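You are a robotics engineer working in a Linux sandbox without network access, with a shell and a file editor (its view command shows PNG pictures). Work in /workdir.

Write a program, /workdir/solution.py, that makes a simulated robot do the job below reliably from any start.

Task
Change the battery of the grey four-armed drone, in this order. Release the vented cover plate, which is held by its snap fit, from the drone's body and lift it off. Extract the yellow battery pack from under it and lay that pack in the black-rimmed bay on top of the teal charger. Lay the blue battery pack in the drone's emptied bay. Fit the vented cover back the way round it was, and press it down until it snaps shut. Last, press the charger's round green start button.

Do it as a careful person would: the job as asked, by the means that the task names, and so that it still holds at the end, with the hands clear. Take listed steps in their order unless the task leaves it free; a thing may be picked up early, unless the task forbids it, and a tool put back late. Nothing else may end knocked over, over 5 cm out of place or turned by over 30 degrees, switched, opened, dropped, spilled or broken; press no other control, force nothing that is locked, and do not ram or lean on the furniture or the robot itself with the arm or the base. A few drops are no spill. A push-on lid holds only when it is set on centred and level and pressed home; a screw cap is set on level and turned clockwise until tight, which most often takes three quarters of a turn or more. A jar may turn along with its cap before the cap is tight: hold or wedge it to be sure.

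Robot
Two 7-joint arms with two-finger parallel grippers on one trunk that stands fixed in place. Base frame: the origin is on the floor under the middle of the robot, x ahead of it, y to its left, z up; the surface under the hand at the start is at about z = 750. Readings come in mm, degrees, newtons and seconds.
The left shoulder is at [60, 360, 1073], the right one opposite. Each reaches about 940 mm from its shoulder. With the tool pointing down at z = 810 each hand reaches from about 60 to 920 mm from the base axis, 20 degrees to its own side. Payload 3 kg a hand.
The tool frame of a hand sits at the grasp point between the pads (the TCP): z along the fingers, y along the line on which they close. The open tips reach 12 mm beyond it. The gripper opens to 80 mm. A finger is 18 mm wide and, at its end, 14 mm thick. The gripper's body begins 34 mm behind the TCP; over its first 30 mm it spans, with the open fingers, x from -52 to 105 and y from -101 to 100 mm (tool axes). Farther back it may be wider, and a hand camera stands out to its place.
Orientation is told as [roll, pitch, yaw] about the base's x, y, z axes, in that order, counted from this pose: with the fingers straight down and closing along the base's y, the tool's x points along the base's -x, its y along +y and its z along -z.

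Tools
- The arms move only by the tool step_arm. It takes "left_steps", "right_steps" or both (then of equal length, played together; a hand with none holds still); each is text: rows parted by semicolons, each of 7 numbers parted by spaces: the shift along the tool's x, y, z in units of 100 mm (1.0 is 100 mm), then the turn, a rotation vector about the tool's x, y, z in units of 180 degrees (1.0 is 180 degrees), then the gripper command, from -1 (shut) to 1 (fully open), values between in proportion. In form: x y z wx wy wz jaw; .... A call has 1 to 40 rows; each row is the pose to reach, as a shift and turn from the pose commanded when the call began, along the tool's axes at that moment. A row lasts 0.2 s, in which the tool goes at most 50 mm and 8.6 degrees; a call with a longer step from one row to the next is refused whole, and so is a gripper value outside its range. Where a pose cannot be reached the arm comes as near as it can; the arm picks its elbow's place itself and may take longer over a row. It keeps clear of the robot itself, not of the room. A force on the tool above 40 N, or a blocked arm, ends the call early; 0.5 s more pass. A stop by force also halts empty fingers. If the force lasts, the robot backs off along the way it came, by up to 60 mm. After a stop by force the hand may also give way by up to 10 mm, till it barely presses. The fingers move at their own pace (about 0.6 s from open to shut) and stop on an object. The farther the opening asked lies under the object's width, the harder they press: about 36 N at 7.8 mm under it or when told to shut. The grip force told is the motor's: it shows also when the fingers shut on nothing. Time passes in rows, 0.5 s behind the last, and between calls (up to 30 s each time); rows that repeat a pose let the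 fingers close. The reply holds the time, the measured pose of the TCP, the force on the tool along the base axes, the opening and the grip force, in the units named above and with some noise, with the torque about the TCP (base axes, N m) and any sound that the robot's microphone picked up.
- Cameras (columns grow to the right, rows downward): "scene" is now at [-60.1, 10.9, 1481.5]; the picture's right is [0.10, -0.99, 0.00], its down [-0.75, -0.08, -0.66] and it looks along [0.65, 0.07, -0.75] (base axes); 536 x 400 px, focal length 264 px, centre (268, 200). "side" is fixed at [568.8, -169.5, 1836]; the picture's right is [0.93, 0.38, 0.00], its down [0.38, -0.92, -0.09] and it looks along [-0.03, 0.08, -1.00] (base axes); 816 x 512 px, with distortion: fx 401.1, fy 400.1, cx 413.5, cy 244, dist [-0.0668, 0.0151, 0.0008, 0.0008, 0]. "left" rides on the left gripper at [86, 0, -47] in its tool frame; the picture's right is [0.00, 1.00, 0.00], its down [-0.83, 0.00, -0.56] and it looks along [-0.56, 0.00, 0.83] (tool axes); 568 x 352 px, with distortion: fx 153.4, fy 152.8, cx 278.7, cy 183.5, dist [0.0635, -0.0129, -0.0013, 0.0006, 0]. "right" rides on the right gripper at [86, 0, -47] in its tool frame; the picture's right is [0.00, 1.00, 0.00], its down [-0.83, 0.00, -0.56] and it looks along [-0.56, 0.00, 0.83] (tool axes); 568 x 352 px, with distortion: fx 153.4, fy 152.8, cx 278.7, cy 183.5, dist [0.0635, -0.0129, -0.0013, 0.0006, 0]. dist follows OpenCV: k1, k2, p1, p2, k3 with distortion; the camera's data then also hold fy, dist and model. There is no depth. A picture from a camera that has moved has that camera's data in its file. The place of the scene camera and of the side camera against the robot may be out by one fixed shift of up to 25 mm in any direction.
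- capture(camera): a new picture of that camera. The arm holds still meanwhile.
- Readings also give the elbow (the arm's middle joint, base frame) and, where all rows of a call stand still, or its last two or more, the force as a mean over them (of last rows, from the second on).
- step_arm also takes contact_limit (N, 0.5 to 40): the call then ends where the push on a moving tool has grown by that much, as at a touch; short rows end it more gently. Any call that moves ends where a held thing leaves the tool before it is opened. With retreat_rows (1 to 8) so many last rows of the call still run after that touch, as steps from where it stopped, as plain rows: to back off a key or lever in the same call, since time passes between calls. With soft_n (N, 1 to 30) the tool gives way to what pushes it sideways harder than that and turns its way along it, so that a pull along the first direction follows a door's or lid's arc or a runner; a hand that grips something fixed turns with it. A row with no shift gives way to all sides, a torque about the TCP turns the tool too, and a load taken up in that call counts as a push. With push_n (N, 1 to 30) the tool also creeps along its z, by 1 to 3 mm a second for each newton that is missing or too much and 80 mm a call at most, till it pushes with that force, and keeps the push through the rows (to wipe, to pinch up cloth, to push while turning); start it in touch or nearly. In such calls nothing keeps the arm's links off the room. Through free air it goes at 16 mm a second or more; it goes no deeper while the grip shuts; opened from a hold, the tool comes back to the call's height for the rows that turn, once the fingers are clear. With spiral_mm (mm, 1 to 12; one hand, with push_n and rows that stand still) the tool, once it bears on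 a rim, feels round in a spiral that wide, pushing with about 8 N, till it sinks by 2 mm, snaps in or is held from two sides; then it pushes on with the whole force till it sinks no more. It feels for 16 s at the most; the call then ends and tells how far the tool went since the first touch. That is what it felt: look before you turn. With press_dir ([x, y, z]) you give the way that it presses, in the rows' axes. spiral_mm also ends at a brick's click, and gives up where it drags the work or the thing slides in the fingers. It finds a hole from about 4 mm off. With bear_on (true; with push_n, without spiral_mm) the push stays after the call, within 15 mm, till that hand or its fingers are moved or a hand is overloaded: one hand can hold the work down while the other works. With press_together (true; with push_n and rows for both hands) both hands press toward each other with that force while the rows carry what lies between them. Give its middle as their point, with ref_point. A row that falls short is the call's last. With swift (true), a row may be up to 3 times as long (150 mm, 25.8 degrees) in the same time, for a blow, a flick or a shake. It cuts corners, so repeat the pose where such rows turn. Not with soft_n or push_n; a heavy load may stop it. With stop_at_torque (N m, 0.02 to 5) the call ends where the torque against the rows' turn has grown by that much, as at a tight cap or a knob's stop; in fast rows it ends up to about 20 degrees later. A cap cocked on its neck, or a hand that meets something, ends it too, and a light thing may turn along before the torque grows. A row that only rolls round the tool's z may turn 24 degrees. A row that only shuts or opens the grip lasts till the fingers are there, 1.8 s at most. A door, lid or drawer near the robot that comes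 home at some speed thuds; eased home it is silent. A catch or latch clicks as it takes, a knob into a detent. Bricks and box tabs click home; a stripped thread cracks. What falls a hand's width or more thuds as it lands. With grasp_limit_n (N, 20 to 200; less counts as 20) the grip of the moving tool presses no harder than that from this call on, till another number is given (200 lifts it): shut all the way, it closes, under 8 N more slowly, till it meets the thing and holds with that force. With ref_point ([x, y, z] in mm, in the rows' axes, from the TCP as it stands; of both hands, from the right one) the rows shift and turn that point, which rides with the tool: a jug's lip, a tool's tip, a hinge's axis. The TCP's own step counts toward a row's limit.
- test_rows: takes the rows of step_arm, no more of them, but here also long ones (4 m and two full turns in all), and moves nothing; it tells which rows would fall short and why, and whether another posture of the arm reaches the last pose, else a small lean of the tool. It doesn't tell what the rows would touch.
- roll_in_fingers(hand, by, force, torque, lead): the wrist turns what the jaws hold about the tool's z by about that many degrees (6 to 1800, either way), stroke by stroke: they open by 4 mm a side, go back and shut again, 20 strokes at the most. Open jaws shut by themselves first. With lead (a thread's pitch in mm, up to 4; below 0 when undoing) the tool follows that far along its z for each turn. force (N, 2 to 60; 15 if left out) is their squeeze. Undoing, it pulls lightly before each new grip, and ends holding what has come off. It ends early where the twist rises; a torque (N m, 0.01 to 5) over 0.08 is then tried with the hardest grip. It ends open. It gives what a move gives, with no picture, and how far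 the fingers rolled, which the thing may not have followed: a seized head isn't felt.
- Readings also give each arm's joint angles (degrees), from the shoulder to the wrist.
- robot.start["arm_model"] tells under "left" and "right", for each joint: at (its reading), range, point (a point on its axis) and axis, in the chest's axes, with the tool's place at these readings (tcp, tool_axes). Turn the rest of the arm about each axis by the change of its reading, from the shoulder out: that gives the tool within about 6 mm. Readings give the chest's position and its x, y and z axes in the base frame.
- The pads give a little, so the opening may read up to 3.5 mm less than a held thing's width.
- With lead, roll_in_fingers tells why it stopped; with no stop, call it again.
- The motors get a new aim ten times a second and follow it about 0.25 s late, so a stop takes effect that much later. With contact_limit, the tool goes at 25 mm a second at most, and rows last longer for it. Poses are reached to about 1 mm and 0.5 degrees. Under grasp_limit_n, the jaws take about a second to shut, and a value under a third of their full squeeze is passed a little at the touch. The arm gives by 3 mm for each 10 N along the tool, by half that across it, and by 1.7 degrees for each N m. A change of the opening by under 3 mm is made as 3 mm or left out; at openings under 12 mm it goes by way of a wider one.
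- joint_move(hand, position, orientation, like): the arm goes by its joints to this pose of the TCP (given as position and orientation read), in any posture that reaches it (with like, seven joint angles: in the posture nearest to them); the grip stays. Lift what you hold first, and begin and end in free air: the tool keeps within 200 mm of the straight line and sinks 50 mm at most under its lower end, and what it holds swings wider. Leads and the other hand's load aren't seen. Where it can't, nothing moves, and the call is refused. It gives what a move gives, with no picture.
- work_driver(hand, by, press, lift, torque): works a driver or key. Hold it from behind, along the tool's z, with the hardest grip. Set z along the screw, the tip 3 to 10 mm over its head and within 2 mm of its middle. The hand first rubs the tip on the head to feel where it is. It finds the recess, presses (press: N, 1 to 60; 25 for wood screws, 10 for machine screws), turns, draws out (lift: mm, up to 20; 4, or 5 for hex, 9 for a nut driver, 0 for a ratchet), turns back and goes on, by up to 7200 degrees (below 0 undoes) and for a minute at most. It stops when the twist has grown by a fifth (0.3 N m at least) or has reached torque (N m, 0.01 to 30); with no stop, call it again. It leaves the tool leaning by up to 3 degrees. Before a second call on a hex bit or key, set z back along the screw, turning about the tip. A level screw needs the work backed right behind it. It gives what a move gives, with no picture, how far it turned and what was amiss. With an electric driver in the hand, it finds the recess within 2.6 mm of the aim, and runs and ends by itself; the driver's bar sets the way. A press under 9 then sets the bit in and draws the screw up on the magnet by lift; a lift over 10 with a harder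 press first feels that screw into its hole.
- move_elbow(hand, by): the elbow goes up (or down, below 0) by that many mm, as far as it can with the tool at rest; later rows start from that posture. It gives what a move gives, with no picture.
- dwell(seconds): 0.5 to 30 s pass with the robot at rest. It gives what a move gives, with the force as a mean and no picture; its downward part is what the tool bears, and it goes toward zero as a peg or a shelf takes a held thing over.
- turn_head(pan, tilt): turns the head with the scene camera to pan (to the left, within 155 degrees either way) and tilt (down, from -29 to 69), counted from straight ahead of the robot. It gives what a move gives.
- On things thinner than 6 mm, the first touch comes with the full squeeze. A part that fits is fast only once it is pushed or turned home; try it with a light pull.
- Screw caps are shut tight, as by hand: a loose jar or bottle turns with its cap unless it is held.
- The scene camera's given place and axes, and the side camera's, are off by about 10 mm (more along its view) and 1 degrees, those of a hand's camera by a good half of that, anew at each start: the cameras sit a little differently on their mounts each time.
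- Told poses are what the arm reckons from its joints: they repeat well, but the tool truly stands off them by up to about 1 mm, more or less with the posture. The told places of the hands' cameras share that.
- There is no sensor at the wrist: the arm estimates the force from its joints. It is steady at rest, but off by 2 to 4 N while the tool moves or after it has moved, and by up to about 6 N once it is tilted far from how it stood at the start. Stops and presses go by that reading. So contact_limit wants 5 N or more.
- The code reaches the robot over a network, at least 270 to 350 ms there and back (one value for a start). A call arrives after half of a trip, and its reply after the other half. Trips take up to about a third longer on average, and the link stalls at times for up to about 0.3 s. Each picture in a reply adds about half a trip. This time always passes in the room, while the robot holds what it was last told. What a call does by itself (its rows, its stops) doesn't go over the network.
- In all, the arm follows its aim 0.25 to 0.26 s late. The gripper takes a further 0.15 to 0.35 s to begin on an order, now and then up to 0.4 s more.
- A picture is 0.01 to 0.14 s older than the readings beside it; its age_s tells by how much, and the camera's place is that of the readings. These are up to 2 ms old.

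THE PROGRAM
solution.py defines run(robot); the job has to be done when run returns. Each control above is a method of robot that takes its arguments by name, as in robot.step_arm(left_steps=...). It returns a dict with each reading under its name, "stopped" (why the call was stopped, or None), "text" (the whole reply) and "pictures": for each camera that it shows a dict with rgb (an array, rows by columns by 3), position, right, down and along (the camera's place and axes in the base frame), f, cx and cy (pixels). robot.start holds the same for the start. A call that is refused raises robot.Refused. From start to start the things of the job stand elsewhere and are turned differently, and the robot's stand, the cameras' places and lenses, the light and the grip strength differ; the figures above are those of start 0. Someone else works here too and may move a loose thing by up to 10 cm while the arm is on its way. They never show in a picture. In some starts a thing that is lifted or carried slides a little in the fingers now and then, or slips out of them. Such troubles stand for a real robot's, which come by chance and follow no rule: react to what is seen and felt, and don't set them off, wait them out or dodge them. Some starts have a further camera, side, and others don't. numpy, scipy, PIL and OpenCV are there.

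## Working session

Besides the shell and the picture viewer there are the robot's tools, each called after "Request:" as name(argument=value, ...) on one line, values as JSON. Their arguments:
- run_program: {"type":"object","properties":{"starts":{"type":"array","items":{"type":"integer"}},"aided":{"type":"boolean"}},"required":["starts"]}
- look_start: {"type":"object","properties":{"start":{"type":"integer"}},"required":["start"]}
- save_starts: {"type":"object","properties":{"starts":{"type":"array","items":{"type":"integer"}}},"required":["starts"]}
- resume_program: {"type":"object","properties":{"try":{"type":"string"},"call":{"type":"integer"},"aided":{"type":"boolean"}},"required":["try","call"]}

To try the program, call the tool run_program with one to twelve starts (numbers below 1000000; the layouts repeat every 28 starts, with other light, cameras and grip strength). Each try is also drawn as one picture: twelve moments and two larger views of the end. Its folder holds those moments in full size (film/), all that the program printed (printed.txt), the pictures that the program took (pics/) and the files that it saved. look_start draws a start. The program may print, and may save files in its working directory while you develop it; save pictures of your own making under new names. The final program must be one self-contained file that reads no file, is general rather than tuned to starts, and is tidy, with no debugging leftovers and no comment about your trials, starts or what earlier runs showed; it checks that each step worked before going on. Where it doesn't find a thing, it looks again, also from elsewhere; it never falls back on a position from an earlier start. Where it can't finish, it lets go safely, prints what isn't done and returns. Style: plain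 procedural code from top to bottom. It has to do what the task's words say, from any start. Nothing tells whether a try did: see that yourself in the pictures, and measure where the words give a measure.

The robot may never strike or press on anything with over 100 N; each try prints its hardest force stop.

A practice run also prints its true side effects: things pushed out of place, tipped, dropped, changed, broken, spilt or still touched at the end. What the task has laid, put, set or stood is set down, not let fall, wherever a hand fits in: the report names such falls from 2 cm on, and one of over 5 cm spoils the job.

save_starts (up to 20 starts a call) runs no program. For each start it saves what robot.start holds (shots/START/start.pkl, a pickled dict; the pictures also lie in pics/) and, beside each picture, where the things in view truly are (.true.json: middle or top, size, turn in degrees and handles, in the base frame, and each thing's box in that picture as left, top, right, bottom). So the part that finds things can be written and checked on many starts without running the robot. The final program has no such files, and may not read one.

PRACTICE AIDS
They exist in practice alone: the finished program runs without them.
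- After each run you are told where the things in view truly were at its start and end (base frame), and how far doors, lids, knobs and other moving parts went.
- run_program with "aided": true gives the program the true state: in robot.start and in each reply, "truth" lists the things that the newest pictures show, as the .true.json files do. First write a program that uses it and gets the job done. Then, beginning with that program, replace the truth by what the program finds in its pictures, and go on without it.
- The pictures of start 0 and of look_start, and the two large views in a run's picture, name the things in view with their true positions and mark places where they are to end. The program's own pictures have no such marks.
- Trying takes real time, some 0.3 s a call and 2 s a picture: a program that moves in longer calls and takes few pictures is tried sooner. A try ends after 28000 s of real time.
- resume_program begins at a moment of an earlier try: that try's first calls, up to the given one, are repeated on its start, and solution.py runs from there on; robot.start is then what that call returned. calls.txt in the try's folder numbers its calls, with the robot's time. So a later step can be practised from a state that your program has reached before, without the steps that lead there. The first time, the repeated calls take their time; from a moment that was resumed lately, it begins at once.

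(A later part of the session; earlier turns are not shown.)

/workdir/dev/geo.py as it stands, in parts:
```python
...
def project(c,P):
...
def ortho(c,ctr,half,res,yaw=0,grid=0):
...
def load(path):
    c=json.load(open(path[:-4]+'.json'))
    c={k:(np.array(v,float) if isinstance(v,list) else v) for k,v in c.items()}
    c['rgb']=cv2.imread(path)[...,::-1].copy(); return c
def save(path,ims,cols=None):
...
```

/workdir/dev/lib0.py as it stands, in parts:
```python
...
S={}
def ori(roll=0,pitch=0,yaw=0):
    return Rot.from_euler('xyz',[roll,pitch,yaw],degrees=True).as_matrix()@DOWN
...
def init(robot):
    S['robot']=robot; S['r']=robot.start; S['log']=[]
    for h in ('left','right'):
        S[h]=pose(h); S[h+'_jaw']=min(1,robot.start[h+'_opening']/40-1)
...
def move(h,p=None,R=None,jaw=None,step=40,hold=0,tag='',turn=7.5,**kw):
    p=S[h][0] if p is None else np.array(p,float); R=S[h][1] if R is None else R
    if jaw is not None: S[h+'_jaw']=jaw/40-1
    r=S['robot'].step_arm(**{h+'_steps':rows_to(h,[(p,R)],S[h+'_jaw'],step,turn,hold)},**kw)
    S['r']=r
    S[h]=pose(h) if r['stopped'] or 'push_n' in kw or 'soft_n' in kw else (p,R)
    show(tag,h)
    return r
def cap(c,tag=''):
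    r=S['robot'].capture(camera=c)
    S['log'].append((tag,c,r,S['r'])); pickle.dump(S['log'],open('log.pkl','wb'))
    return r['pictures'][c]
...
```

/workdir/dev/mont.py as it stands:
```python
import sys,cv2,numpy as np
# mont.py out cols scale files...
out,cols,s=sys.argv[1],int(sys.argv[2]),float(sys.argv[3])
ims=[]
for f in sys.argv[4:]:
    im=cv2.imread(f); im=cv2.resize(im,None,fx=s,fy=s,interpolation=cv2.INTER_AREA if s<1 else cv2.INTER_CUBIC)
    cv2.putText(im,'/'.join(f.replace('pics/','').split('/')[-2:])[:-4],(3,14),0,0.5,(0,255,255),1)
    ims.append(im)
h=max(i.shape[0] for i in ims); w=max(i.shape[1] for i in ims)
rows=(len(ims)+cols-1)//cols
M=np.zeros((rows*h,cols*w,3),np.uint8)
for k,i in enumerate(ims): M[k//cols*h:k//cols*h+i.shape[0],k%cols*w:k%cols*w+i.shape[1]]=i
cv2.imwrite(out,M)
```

View /workdir/v/a.png

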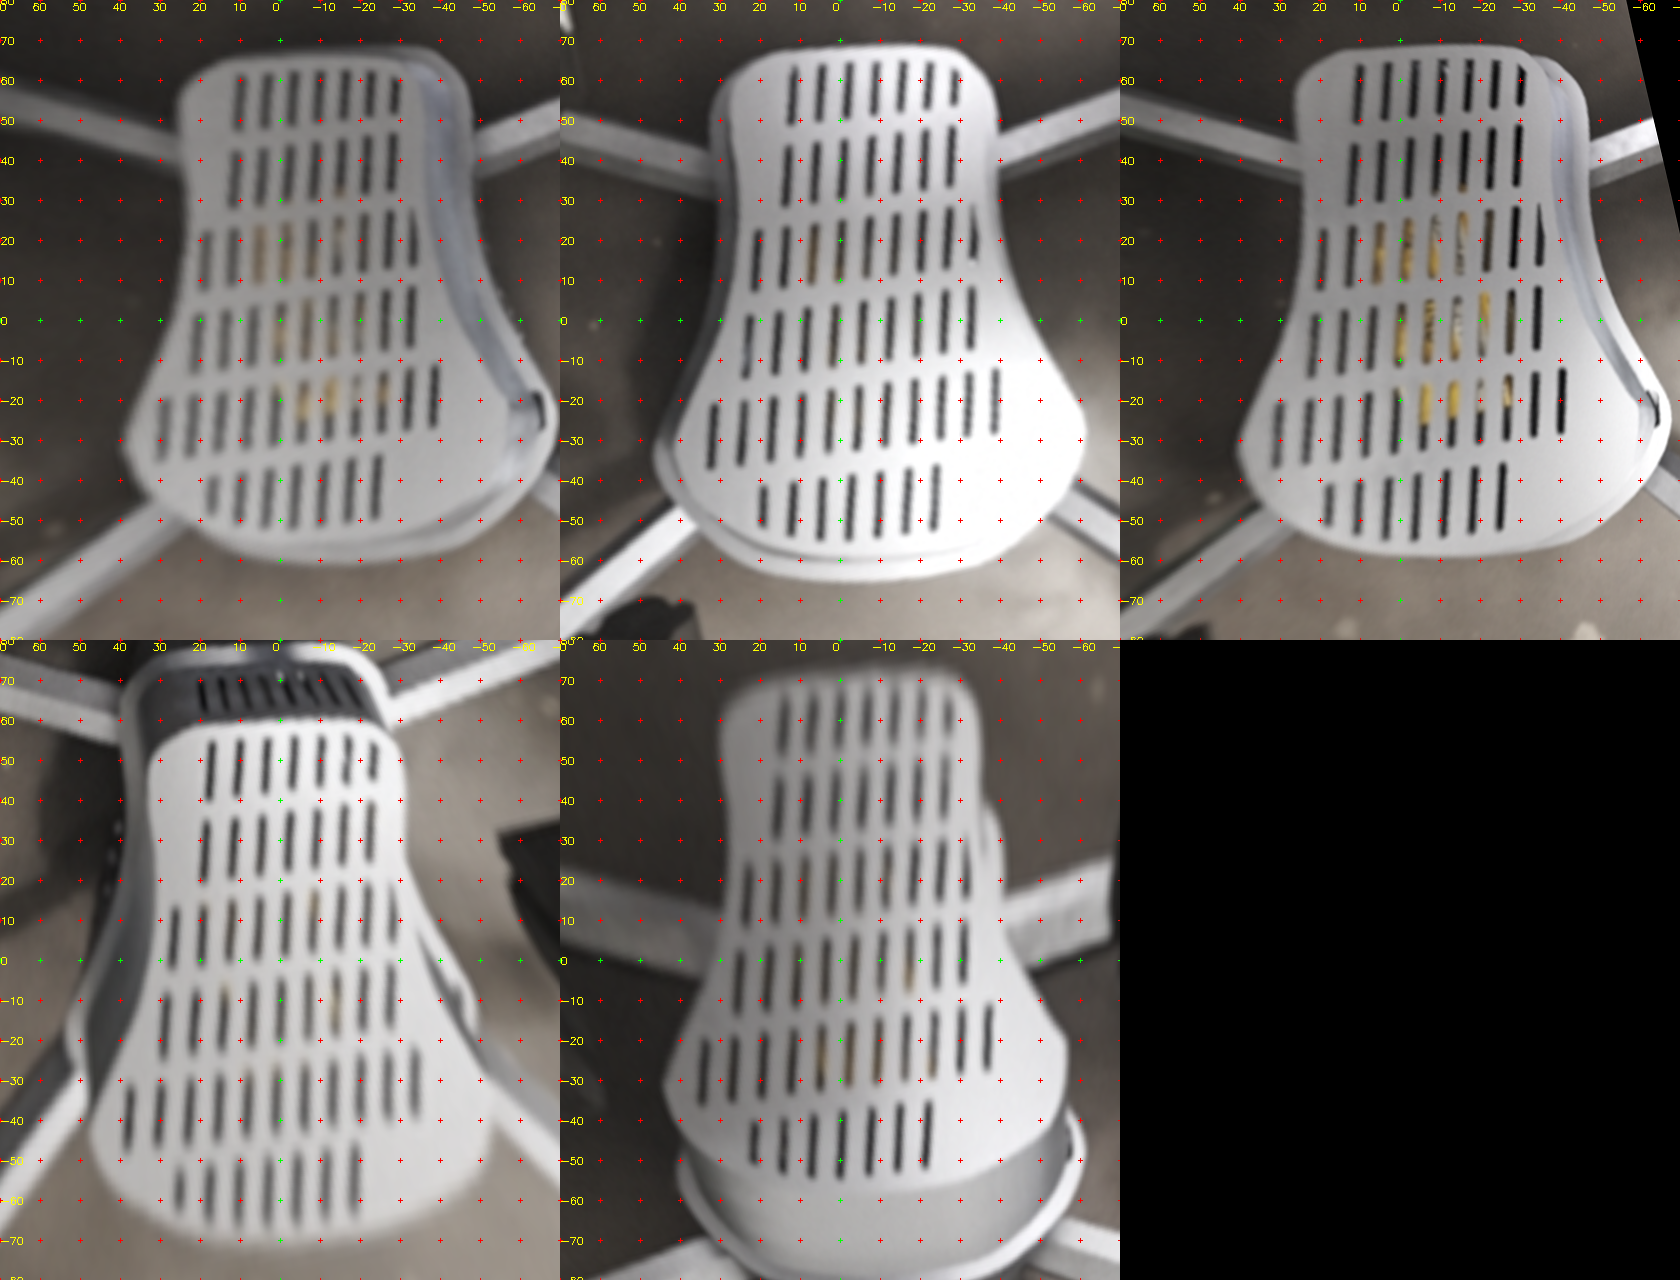

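```bash
cd /workdir/dev; cat >> geo.py <<'E'
from scipy.optimize import least_squares
from scipy import ndimage as ndi
def fixcam(c,e):
    c=dict(c); M=np.stack([c['right'],c['down'],c['along']],1)
    U,_,Vt=np.linalg.svd(M); M=U@Vt
    c['position']=c['position']+M@e[:3]; M=M@Rot.from_rotvec(np.radians(e[3:])).as_matrix()
    c['right'],c['down'],c['along']=M.T; return c
def Rz(a):
    return Rot.from_euler('z',a,degrees=True).as_matrix()
E
cat > t.py <<'E'
from geo import *
P='../runs/003_start0/pics/'
names=['004','002','007','015','023']
cams=[load(P+n+'_left.png') for n in names]
res=.25; half=(80,70)
def dark(c,ctr,yaw):
    im=ortho(c,ctr,half,res,yaw); g=im[...,2].astype(np.float32)
    cl=cv2.morphologyEx(g,cv2.MORPH_CLOSE,np.ones((1,21),np.uint8))
    return (cl-g)/(cl+5)
def blobs(d):
    lab,n=ndi.label(d>0.13); out=[]
    for i,s in enumerate(ndi.find_objects(lab)):
        m=lab==i+1; L=(s[0].stop-s[0].start)*res; W=(s[1].stop-s[1].start)*res
        if 7<L<20 and W<6:
            r,q=ndi.center_of_mass(d*m); r=(s[0].stop+s[0].start-1)/2; out.append([half[0]-(r+.5)*res,half[1]-(q+.5)*res,L])
    return np.array(out)
ctr=np.array([415,169,804.]); R=Rz(-102)
e=np.zeros(6); ref=None
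shift=[(0,0),(0,-2),(0,-2),(-9,5),(2,2)]
for it in range(3):
    obs=[]
    for k,c in enumerate(cams):
        cc=fixcam(c,e); b=blobs(dark(cc,ctr,-102))
        if ref is None:
            ref=b[(b[:,1]<33)&(b[:,2]>9.5)&~((b[:,0]>30)&(b[:,1]>20))][:,:2].copy(); print(len(ref))
        for j,p in enumerate(ref):
            dd=b[:,:2]-(p+(np.array(shift[k]) if it==0 else 0)); i=np.argmin(np.hypot(dd[:,0]/2,dd[:,1]))
            if np.hypot(dd[i,0]/2,dd[i,1])<(2.5 if it==0 else 1.2): obs.append((k,j,project(cc,ctr+R@[b[i,0],b[i,1],0])))
    K=np.array([o[0] for o in obs]); J=np.array([o[1] for o in obs]); UV=np.array([o[2] for o in obs])
    def f(x):
        pts=x[9:].reshape(-1,2); Z=x[6]+x[7]*pts[:,0]/100+x[8]*pts[:,1]/100
        W=ctr+np.c_[pts,Z]@R.T; out=np.zeros_like(UV)
        for k,c in enumerate(cams): out[K==k]=project(fixcam(c,x[:6]),W[J[K==k]])-UV[K==k]
        return np.r_[out.ravel(),x[:3]/50,x[3:6]/5,x[6]*(1 if it<2 else 0)]
    s=least_squares(f,np.r_[e,0,0,0,ref.ravel()],loss='soft_l1',f_scale=.3)
    e=s.x[:6]; ref=s.x[9:].reshape(-1,2); r=s.fun[:2*len(K)].reshape(-1,2)
    print(s.x[:9],np.bincount(K),[ (r[K==k].mean(0),r[K==k].std(0)) for k in range(5)])
np.save('ref0.npy',ref); np.save('e0L.npy',e)
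save('../v/a.png',[ortho(fixcam(c,e),ctr,half,res,-102,10) for c in cams],3)
E
python3 t.py
```

```text
50
[ 2.41  4.53 14.47  0.31  0.23  0.45 -0.28 -0.18 -0.1 ] [50 50 50 50 50] [(array([-0.01,  0.  ]), array([0.14, 0.06])), (array([0.04, 0.04]), array([0.15, 0.05])), (array([-0., -0.]), array([0.08, 0.09])), (array([ 0.01, -0.03]), array([0.09, 0.11])), (array([-0.01, -0.01]), array([0.05, 0.12]))]
[ 2.43  4.53 14.48  0.31  0.21  0.45 -0.29 -0.21 -0.14] [50 50 50 50 50] [(array([0., 0.]), array([0.17, 0.07])), (array([0.03, 0.03]), array([0.14, 0.05])), (array([-0., -0.]), array([0.08, 0.09])), (array([ 0.01, -0.02]), array([0.09, 0.11])), (array([-0.01, -0.01]), array([0.06, 0.12]))]
[ 2.43  4.52 14.49  0.3   0.22  0.45 -0.3  -0.2  -0.15] [50 50 50 50 50] [(array([-0.  ,  0.01]), array([0.17, 0.07])), (array([0.03, 0.03]), array([0.13, 0.05])), (array([-0.  , -0.01]), array([0.08, 0.09])), (array([ 0.01, -0.02]), array([0.09, 0.11])), (array([-0.01, -0.01]), array([0.06, 0.12]))]
```

View /workdir/v/a.png

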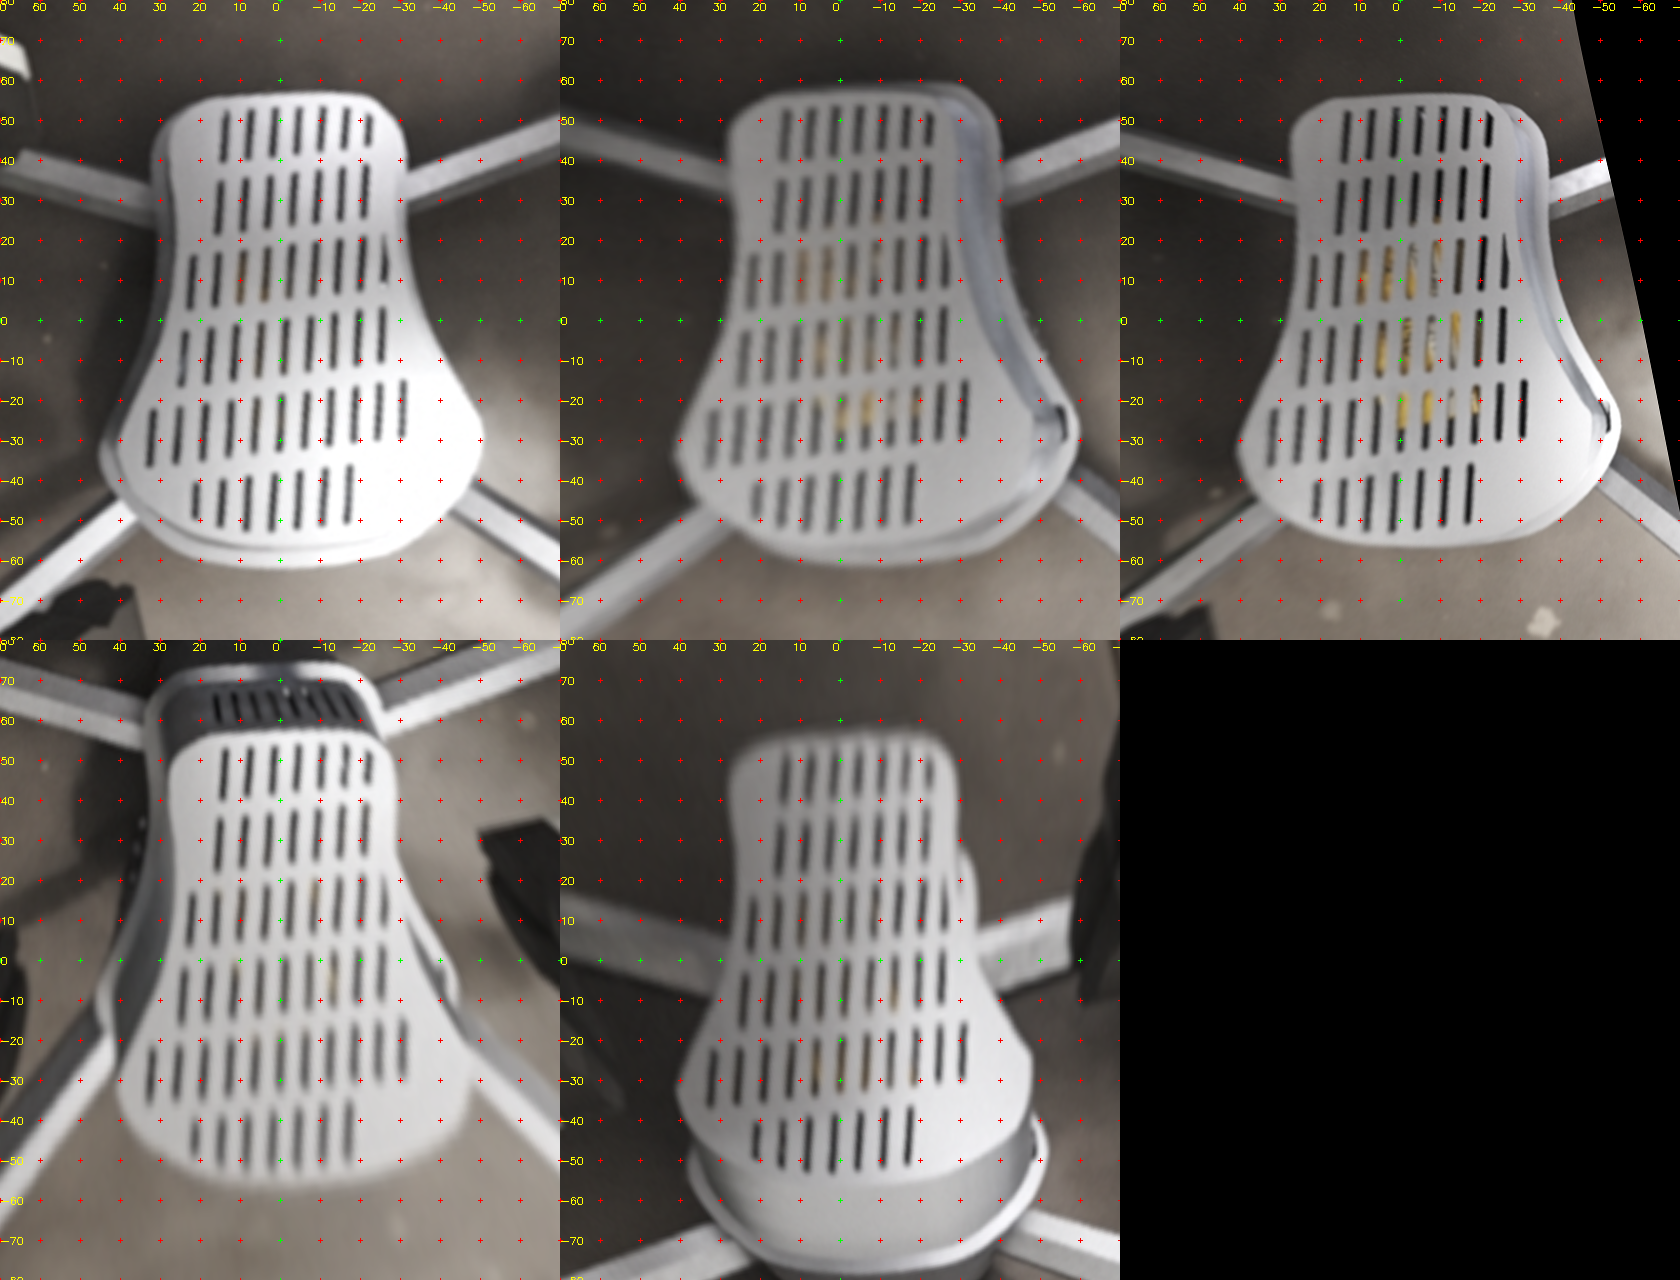

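```bash
cd /workdir; cat >> dev/lib0.py <<'E'
def Rz(a):
    return Rot.from_euler('z',a,degrees=True).as_matrix()
def tr(*names):
    r=S['r']; t={x['name']:x for x in r.get('truth',[])}
    for n in names or ('drone frame','vented cover','yellow battery pack','blue battery pack'):
        if n in t: print('     ',n,t[n].get('centre',t[n].get('top')),t[n].get('yaw'),t[n].get('tilt'),t[n].get('foot_top_z'))
def snd():
    for l in S['r']['text'].split('\n'):
        if not l.startswith(('left_','right_','t:','chest','head','left joints','right joints')): print('     TXT',l)
def capt(c,tag=''):
    p=cap(c,tag); r=S['log'][-1][2]; t={x['name']:x for x in r.get('truth',[])}
    for n in ('drone frame','vented cover','yellow battery pack','blue battery pack'):
        if n in t: print('     ',n,t[n].get('centre',t[n].get('top')),t[n].get('yaw'),t[n].get('tilt'),t[n].get('foot_top_z'))
E
cat > dev/e2.py <<'E'
def run(robot):
    init(robot)
    C=np.array([415,169,0.]); D=Rz(-102)
    g=C+D@[25,-2,0]
    move('left',g+[0,0,860],ori(0,0,-102)); print(S['r']["left joints allow a turn about the tool's z of"]); capt('left')
    move('left',g+[0,0,815],hold=2); capt('left')
    move('left',g+[0,0,802.5],step=5,contact_limit=6,hold=2); snd(); capt('left')
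    move('left',jaw=0,hold=3); snd(); capt('left')
    for z in (804,807,811,816):
        move('left',g+[0,0,z],step=2,hold=3); snd(); capt('left')
    move('left',g+[0,0,803],step=2,hold=3); snd(); capt('left')
    move('left',jaw=80,hold=3); snd(); 
    move('left',g+[0,0,900]); capt('left')
E
cat dev/lib0.py dev/e2.py > solution.py
```

```text
(no output)
```

Request:
run_program(starts=[0], aided=true)

```text
start 0: the program ran to its end; ended at 28 s after 21 calls; force stops 0; side effects: none; picture: runs/004_start0/film.png
truly, at the start (base frame, mm): drone frame middle [415.0, 187.0, 780.0], turned -90.0 degrees; yellow battery pack middle [415.0, 169.0, 790.0], turned -90.0 degrees; charger bay top [862.0, -344.0, 780.0], turned -90.0 degrees; blue battery pack middle [359.0, -134.0, 760.0], turned 113.0 degrees; drone battery bay top [415.0, 169.0, 753.0], turned -102.0 degrees; charger start button middle [796.0, -420.0, 782.0], slid to -0.0 (shut 0.0, open 2.0); vented cover middle [419.0, 170.0, 796.0], turned -90.0 degrees; space key middle [615.0, 167.0, 755.0], slid to -0.0 (shut 0.0, open 1.0); left alt key middle [612.0, 236.0, 755.0], slid to -0.0 (shut 0.0, open 1.0); letter v key middle [632.0, 196.0, 756.0], slid to -0.0 (shut 0.0, open 1.0); letter b key middle [632.0, 177.0, 756.0], slid to -0.0 (shut 0.0, open 1.0); letter c key middle [631.0, 214.0, 756.0], slid to -0.0 (shut 0.0, open 1.0); letter n key middle [633.0, 159.0, 756.0], slid to -0.0 (shut 0.0, open 1.0); letter x key middle [630.0, 233.0, 756.0], slid to -0.0 (shut 0.0, open 1.0); function key middle [611.0, 262.0, 755.0], slid to -0.0 (shut 0.0, open 1.0); letter m key middle [634.0, 140.0, 756.0], slid to -0.0 (shut 0.0, open 1.0)
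truly, at the end (base frame, mm): drone frame middle [416.0, 186.0, 780.0], turned -92.0 degrees; yellow battery pack middle [415.0, 169.0, 790.0], turned -92.0 degrees; charger bay top [862.0, -344.0, 780.0], turned -90.0 degrees; blue battery pack middle [359.0, -134.0, 760.0], turned 113.0 degrees; drone battery bay top [415.0, 169.0, 753.0], turned -105.0 degrees; charger start button middle [796.0, -420.0, 782.0], slid to -0.0 (shut 0.0, open 2.0); vented cover middle [420.0, 169.0, 796.0], turned -92.0 degrees; space key middle [615.0, 167.0, 755.0], slid to -0.0 (shut 0.0, open 1.0); right alt key middle [617.0, 98.0, 755.0], slid to -0.0 (shut 0.0, open 1.0); menu key middle [618.0, 73.0, 755.0], slid to -0.0 (shut 0.0, open 1.0); left alt key middle [612.0, 236.0, 755.0], slid to -0.0 (shut 0.0, open 1.0); letter n key middle [633.0, 159.0, 756.0], slid to -0.0 (shut 0.0, open 1.0); letter m key middle [634.0, 140.0, 756.0], slid to -0.0 (shut 0.0, open 1.0); letter b key middle [632.0, 177.0, 756.0], slid to -0.0 (shut 0.0, open 1.0); comma key middle [634.0, 122.0, 756.0], slid to -0.0 (shut 0.0, open 1.0); letter v key middle [632.0, 196.0, 756.0], slid to -0.0 (shut 0.0, open 1.0)
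truly, parts that move: charger start button slides from 0 (shut) to 2 (open) mm: -0 at the start, -0 to -0 on the way, -0 at the end; space key slides from 0 (shut) to 1 (open) mm: -0 at the start, -0 to -0 on the way, -0 at the end; left alt key slides from 0 (shut) to 1 (open) mm: -0 at the start, -0 to -0 on the way, -0 at the end; letter v key slides from 0 (shut) to 1 (open) mm: -0 at the start, -0 to -0 on the way, -0 at the end; letter b key slides from 0 (shut) to 1 (open) mm: -0 at the start, -0 to -0 on the way, -0 at the end; letter c key slides from 0 (shut) to 1 (open) mm: -0 at the start, -0 to -0 on the way, -0 at the end; letter n key slides from 0 (shut) to 1 (open) mm: -0 at the start, -0 to -0 on the way, -0 at the end; letter x key slides from 0 (shut) to 1 (open) mm: -0 at the start, -0 to -0 on the way, -0 at the end
 113.0 0 [750.0, 770.0]
 left t 12.6 [408.5, 144.7, 806.1] [0.1, 0.2, -101.8] F [-2.8, -0.2, 3.3] T [0.11, -0.02, 0.2] open 62.6 31.8 stop None {}
      drone frame [416.0, 186.0, 780.0] -92.0 0 [750.0, 811.0]
      vented cover [420.0, 170.0, 796.0] -92.0 0 [787.0, 804.0]
      yellow battery pack [415.0, 169.0, 790.0] -92.0 0 [780.0, 800.0]
      blue battery pack [359.0, -134.0, 760.0] 113.0 0 [750.0, 770.0]
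 left t 14.9 [408.3, 144.5, 807.9] [0.0, 0.0, -101.9] F [0.0, -3.9, 1.0] T [0.2, 0.16, 0.02] open 60.7 33.1 stop None {}
      drone frame [416.0, 186.0, 780.0] -92.0 0 [750.0, 811.0]
      vented cover [420.0, 170.0, 796.0] -92.0 0 [787.0, 804.0]
      yellow battery pack [415.0, 169.0, 790.0] -92.0 0 [780.0, 800.0]
      blue battery pack [359.0, -134.0, 760.0] 113.0 0 [750.0, 770.0]
 left t 17.2 [407.8, 144.9, 810.6] [-0.1, 0.0, -101.9] F [0.2, -1.6, -4.4] T [0.17, 0.08, 0.01] open 58.3 32.4 stop None {}
      drone frame [416.0, 187.0, 780.0] -92.0 0 [750.0, 811.0]
      vented cover [420.0, 170.0, 796.0] -92.0 0 [787.0, 804.0]
      yellow battery pack [415.0, 169.0, 790.0] -92.0 0 [780.0, 800.0]
      blue battery pack [359.0, -134.0, 760.0] 113.0 0 [750.0, 770.0]
 left t 19.8 [407.6, 144.5, 815.0] [-0.1, 0.0, -101.9] F [-1.0, -1.2, -5.1] T [-0.06, -0.06, -0.08] open 58.3 31.9 stop None {}
      drone frame [416.0, 186.0, 785.0] -92.0 0 [754.0, 816.0]
      vented cover [420.0, 170.0, 800.0] -92.0 0 [791.0, 809.0]
      yellow battery pack [415.0, 169.0, 795.0] -92.0 0 [784.0, 805.0]
      blue battery pack [359.0, -134.0, 760.0] 113.0 0 [750.0, 770.0]
 left t 23.1 [407.8, 144.5, 810.5] [-0.1, 0.2, -101.8] F [-6.6, 0.8, 18.3] T [0.21, 0.1, 0.11] open 58.1 32.0 stop None {}
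      drone frame [416.0, 186.0, 780.0] -92.0 0 [750.0, 811.0]
      vented cover [420.0, 170.0, 796.0] -92.0 0 [787.0, 804.0]
      yellow battery pack [415.0, 169.0, 790.0] -92.0 0 [780.0, 800.0]
      blue battery pack [359.0, -134.0, 760.0] 113.0 0 [750.0, 770.0]
 left t 26.4 [408.0, 144.2, 810.7] [-0.1, 0.0, -101.9] F [-1.1, -1.8, -0.8] T [0.1, -0.08, 0.02] open 79.9 0.0 stop None {}
 left t 27.8 [408.0, 145.6, 899.3] [-0.1, -0.1, -101.8] F [-1.1, -2.8, -1.7] T [0.21, -0.24, 0.0] open 79.9 0.0 stop None {}
      drone frame [416.0, 186.0, 780.0] -92.0 0 [750.0, 811.0]
      vented cover [420.0, 169.0, 796.0] -92.0 0 [787.0, 804.0]
      yellow battery pack [415.0, 169.0, 790.0] -92.0 0 [780.0, 800.0]
      blue battery pack [359.0, -134.0, 760.0] 113.0 0 [750.0, 770.0]
```

```bash
cd /workdir; grep -v "^      [yb]" runs/004_start0/printed.txt | head -22;  P=runs/004_start0/pics; python3 dev/mont.py v/a.png 2 1.5 $(ls $P/*left.png | sed -n '3,5p;9p')
```

```text
 left t 3.5 [408.2, 144.5, 859.4] [0.0, 0.2, -102.2] F [1.2, -0.1, -1.3] T [-0.14, 0.09, 0.11] open 79.9 0.0 stop None {}
[140.0, -190.0]
      drone frame [415.0, 187.0, 780.0] -90.0 0 [750.0, 811.0]
      vented cover [419.0, 170.0, 796.0] -90.0 0 [787.0, 804.0]
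 left t 5.7 [408.0, 145.0, 815.2] [0.0, 0.2, -102.0] F [-1.2, -2.4, -0.7] T [0.09, -0.1, 0.06] open 79.9 0.0 stop None {}
      drone frame [415.0, 187.0, 780.0] -90.0 0 [750.0, 811.0]
      vented cover [419.0, 170.0, 796.0] -90.0 0 [787.0, 804.0]
 left t 8.0 [408.3, 145.1, 802.4] [0.0, 0.2, -102.0] F [-2.2, -2.5, 0.5] T [0.14, -0.15, 0.11] open 79.9 0.1 stop None {}
      drone frame [415.0, 187.0, 780.0] -90.0 0 [750.0, 811.0]
      vented cover [419.0, 170.0, 796.0] -90.0 0 [787.0, 804.0]
 left t 10.4 [408.2, 144.6, 805.0] [0.1, 0.2, -101.9] F [-0.9, -1.1, 3.9] T [0.16, 0.06, 0.12] open 63.6 35.5 stop None {}
      drone frame [416.0, 186.0, 780.0] -91.0 0 [750.0, 811.0]
      vented cover [420.0, 170.0, 796.0] -91.0 0 [787.0, 804.0]
 left t 12.6 [408.5, 144.7, 806.1] [0.1, 0.2, -101.8] F [-2.8, -0.2, 3.3] T [0.11, -0.02, 0.2] open 62.6 31.8 stop None {}
      drone frame [416.0, 186.0, 780.0] -92.0 0 [750.0, 811.0]
      vented cover [420.0, 170.0, 796.0] -92.0 0 [787.0, 804.0]
 left t 14.9 [408.3, 144.5, 807.9] [0.0, 0.0, -101.9] F [0.0, -3.9, 1.0] T [0.2, 0.16, 0.02] open 60.7 33.1 stop None {}
      drone frame [416.0, 186.0, 780.0] -92.0 0 [750.0, 811.0]
      vented cover [420.0, 170.0, 796.0] -92.0 0 [787.0, 804.0]
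 left t 17.2 [407.8, 144.9, 810.6] [-0.1, 0.0, -101.9] F [0.2, -1.6, -4.4] T [0.17, 0.08, 0.01] open 58.3 32.4 stop None {}
      drone frame [416.0, 187.0, 780.0] -92.0 0 [750.0, 811.0]
      vented cover [420.0, 170.0, 796.0] -92.0 0 [787.0, 804.0]
```

View /workdir/v/a.png

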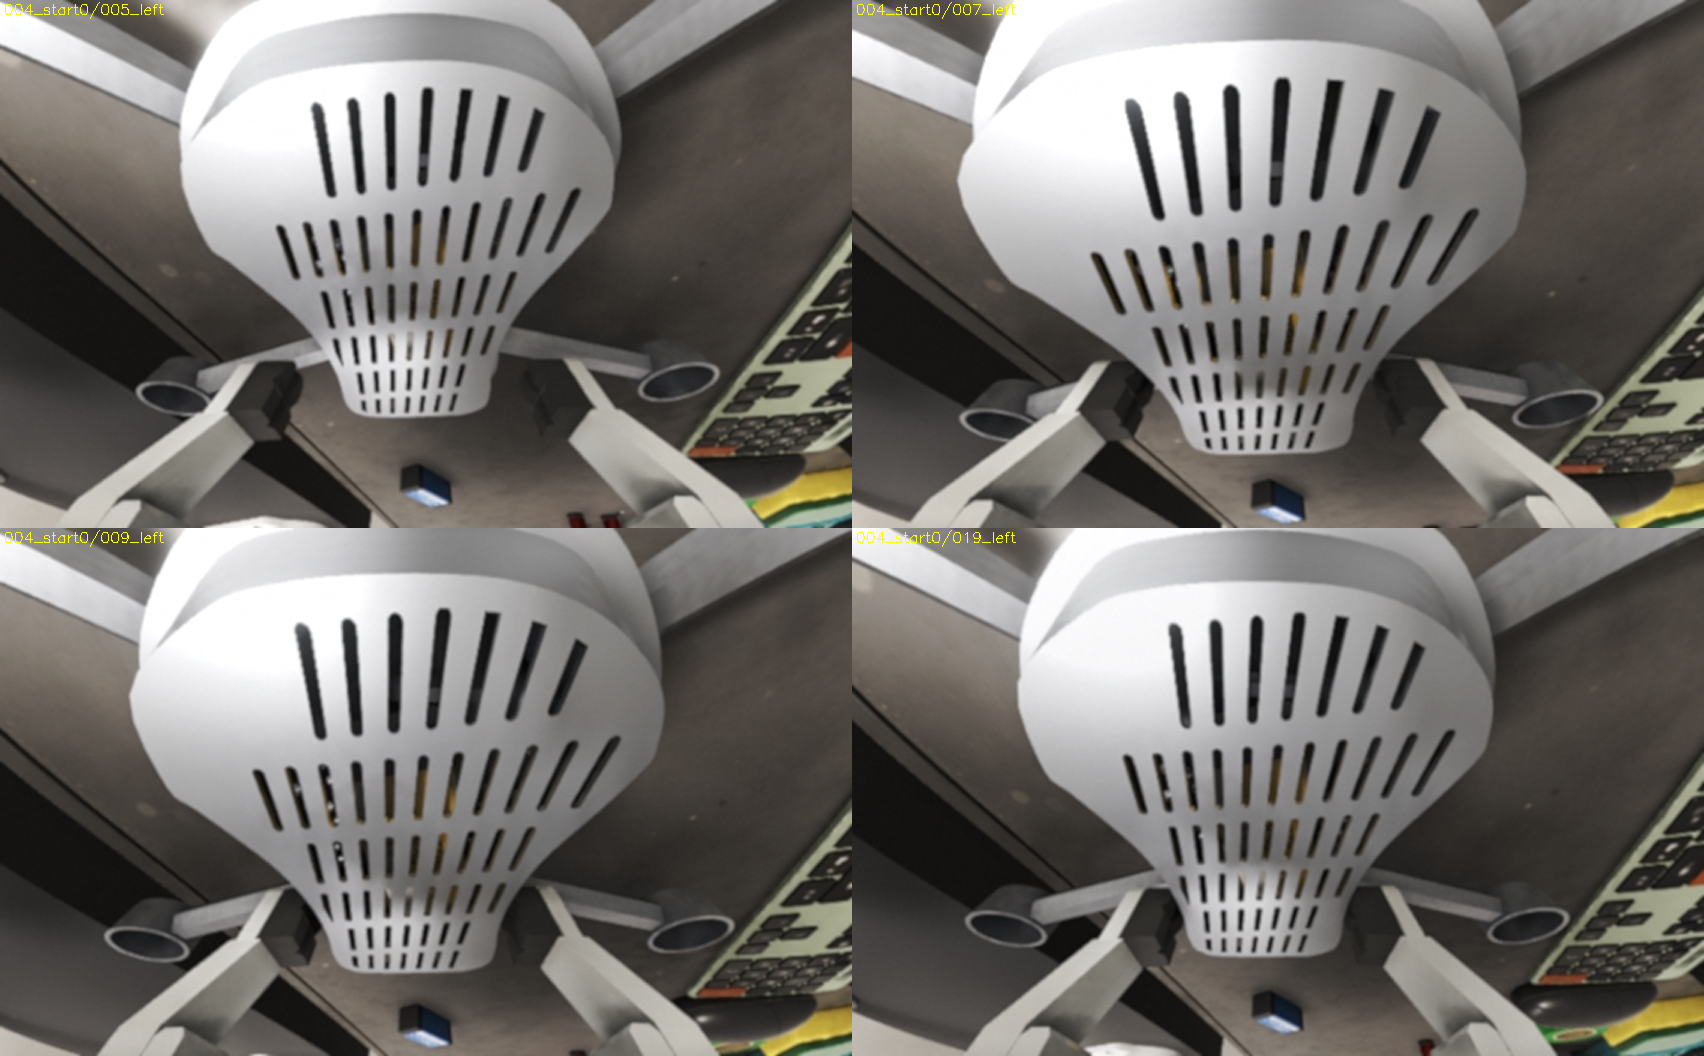

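```bash
cd /workdir/dev; cat > t.py <<'E'
from geo import *
P='../runs/003_start0/pics/'
e=np.load('e0L.npy')
names=['004','002','007','009','015','023']
cams=[fixcam(load(P+n+'_left.png'),e) for n in names]
save('../v/a.png',[ortho(c,[415,169,789],(75,70),.25,-102,10) for c in cams],3)
E
python3 t.py
```

```text
(no output)
```

View /workdir/v/a.png

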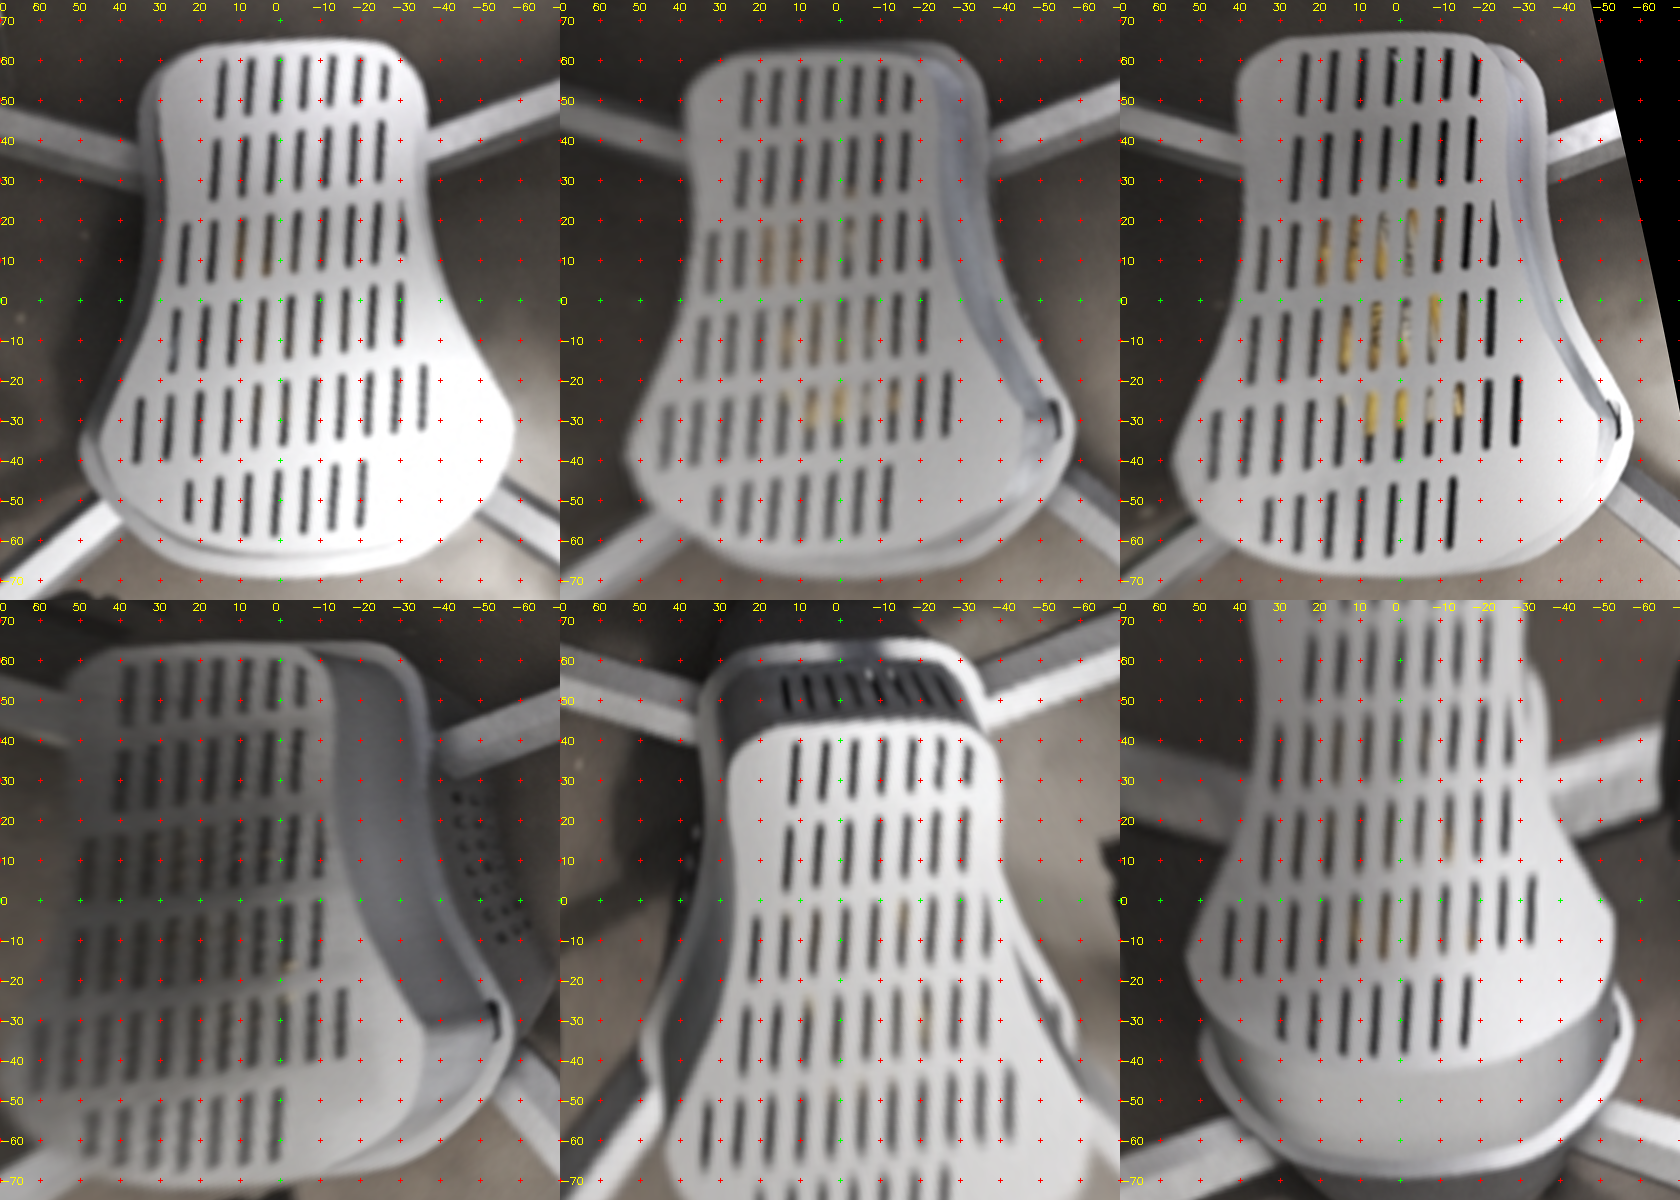

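```bash
cd /workdir/dev; cat > t.py <<'E'
from geo import *
P='../runs/003_start0/pics/'
e=np.load('e0L.npy')
names=['000','004','015','023']
cams=[fixcam(load(P+n+'_left.png'),e) for n in names]
save('../v/a.png',[ortho(c,[415-30*-0.208,169-30*-.978,810],(130,170),.4,-102,20) for c in cams],2)
E
python3 t.py
```

```text
(no output)
```

View /workdir/v/a.png

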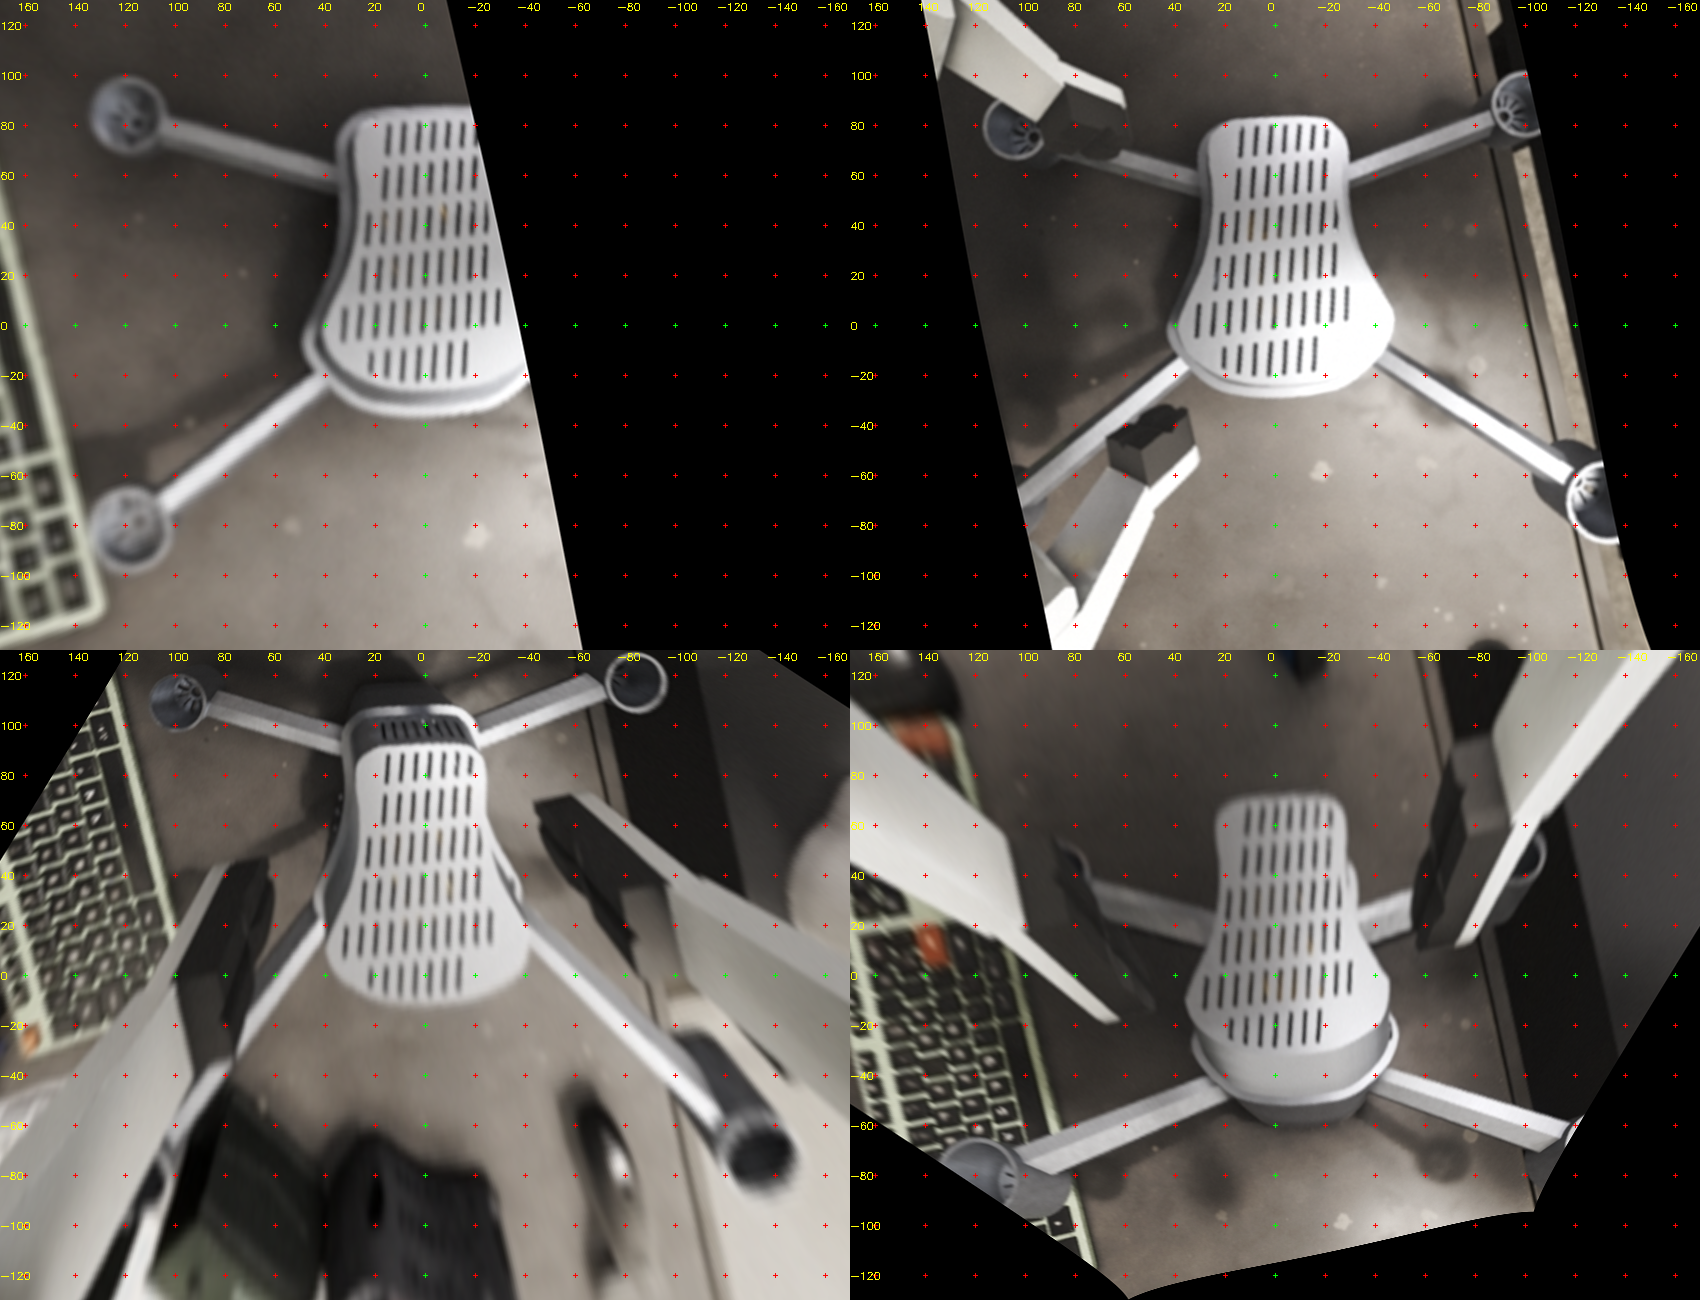

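```bash
cd /workdir/dev; cat > t.py <<'E'
from geo import *
P='../runs/003_start0/pics/'
e=np.load('e0L.npy')
names=['000','004','015','023']
cams=[fixcam(load(P+n+'_left.png'),e) for n in names]
C=np.array([415,169,0.]);R=Rz(-102)
def tri(obs):
    A=np.zeros((3,3));b=np.zeros(3)
    for k,u,v in obs:
        p=C+R@[u-30,v,810]; o=cams[k]['position']; d=(p-o)/np.linalg.norm(p-o); M=np.eye(3)-np.outer(d,d); A+=M; b+=M@o
    return R.T@(np.linalg.solve(A,b)-C)
print(tri([(0,84,119),(1,79,104),(2,109,99)]))
print(tri([(1,88.5,-99.5),(2,117,-84.5)]))
print(tri([(0,-81.5,118),(3,-81,118)]))
print(tri([(1,-70.5,-133),(2,-71,-133)]))
# side elevation: plane through the +v narrow arm
def elev(c,a,b,zr=(740,830),res=.25):
    a=C+R@[*a,0]; b=C+R@[*b,0]; L=np.linalg.norm(b-a); s=np.arange(0,L,res); z=np.arange(zr[1],zr[0],-res)
    Z,Sg=np.meshgrid(z,s,indexing='ij'); W=a+(b-a)/L*Sg[...,None]; W[...,2]=Z
    uv=np.nan_to_num(project(c,W),nan=-9).astype(np.float32); im=cv2.remap(c['rgb'],uv[...,0],uv[...,1],cv2.INTER_CUBIC).copy()
    for zz in range(zr[0],zr[1],10):
        cv2.putText(im,str(zz),(0,int((zr[1]-zz)/res)),0,.35,(255,255,0),1)
        for ss in range(0,int(L),10): cv2.drawMarker(im,(int(ss/res),int((zr[1]-zz)/res)),(255,0,0),0,5,1)
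    return im
cs=[fixcam(load(P+n+'_left.png'),e) for n in ['015','018','023','026']]
save('../v/a.png',[elev(c,(24,0),(62,150)) for c in cs]+[elev(c,(24,0),(76,-150)) for c in cs],2)
E
python3 t.py
```

```text
[ 62.73 128.16 782.8 ]
[  74.49 -126.07  783.96]
[-111.22  117.85  810.18]
[-100.24 -132.52  810.28]
```

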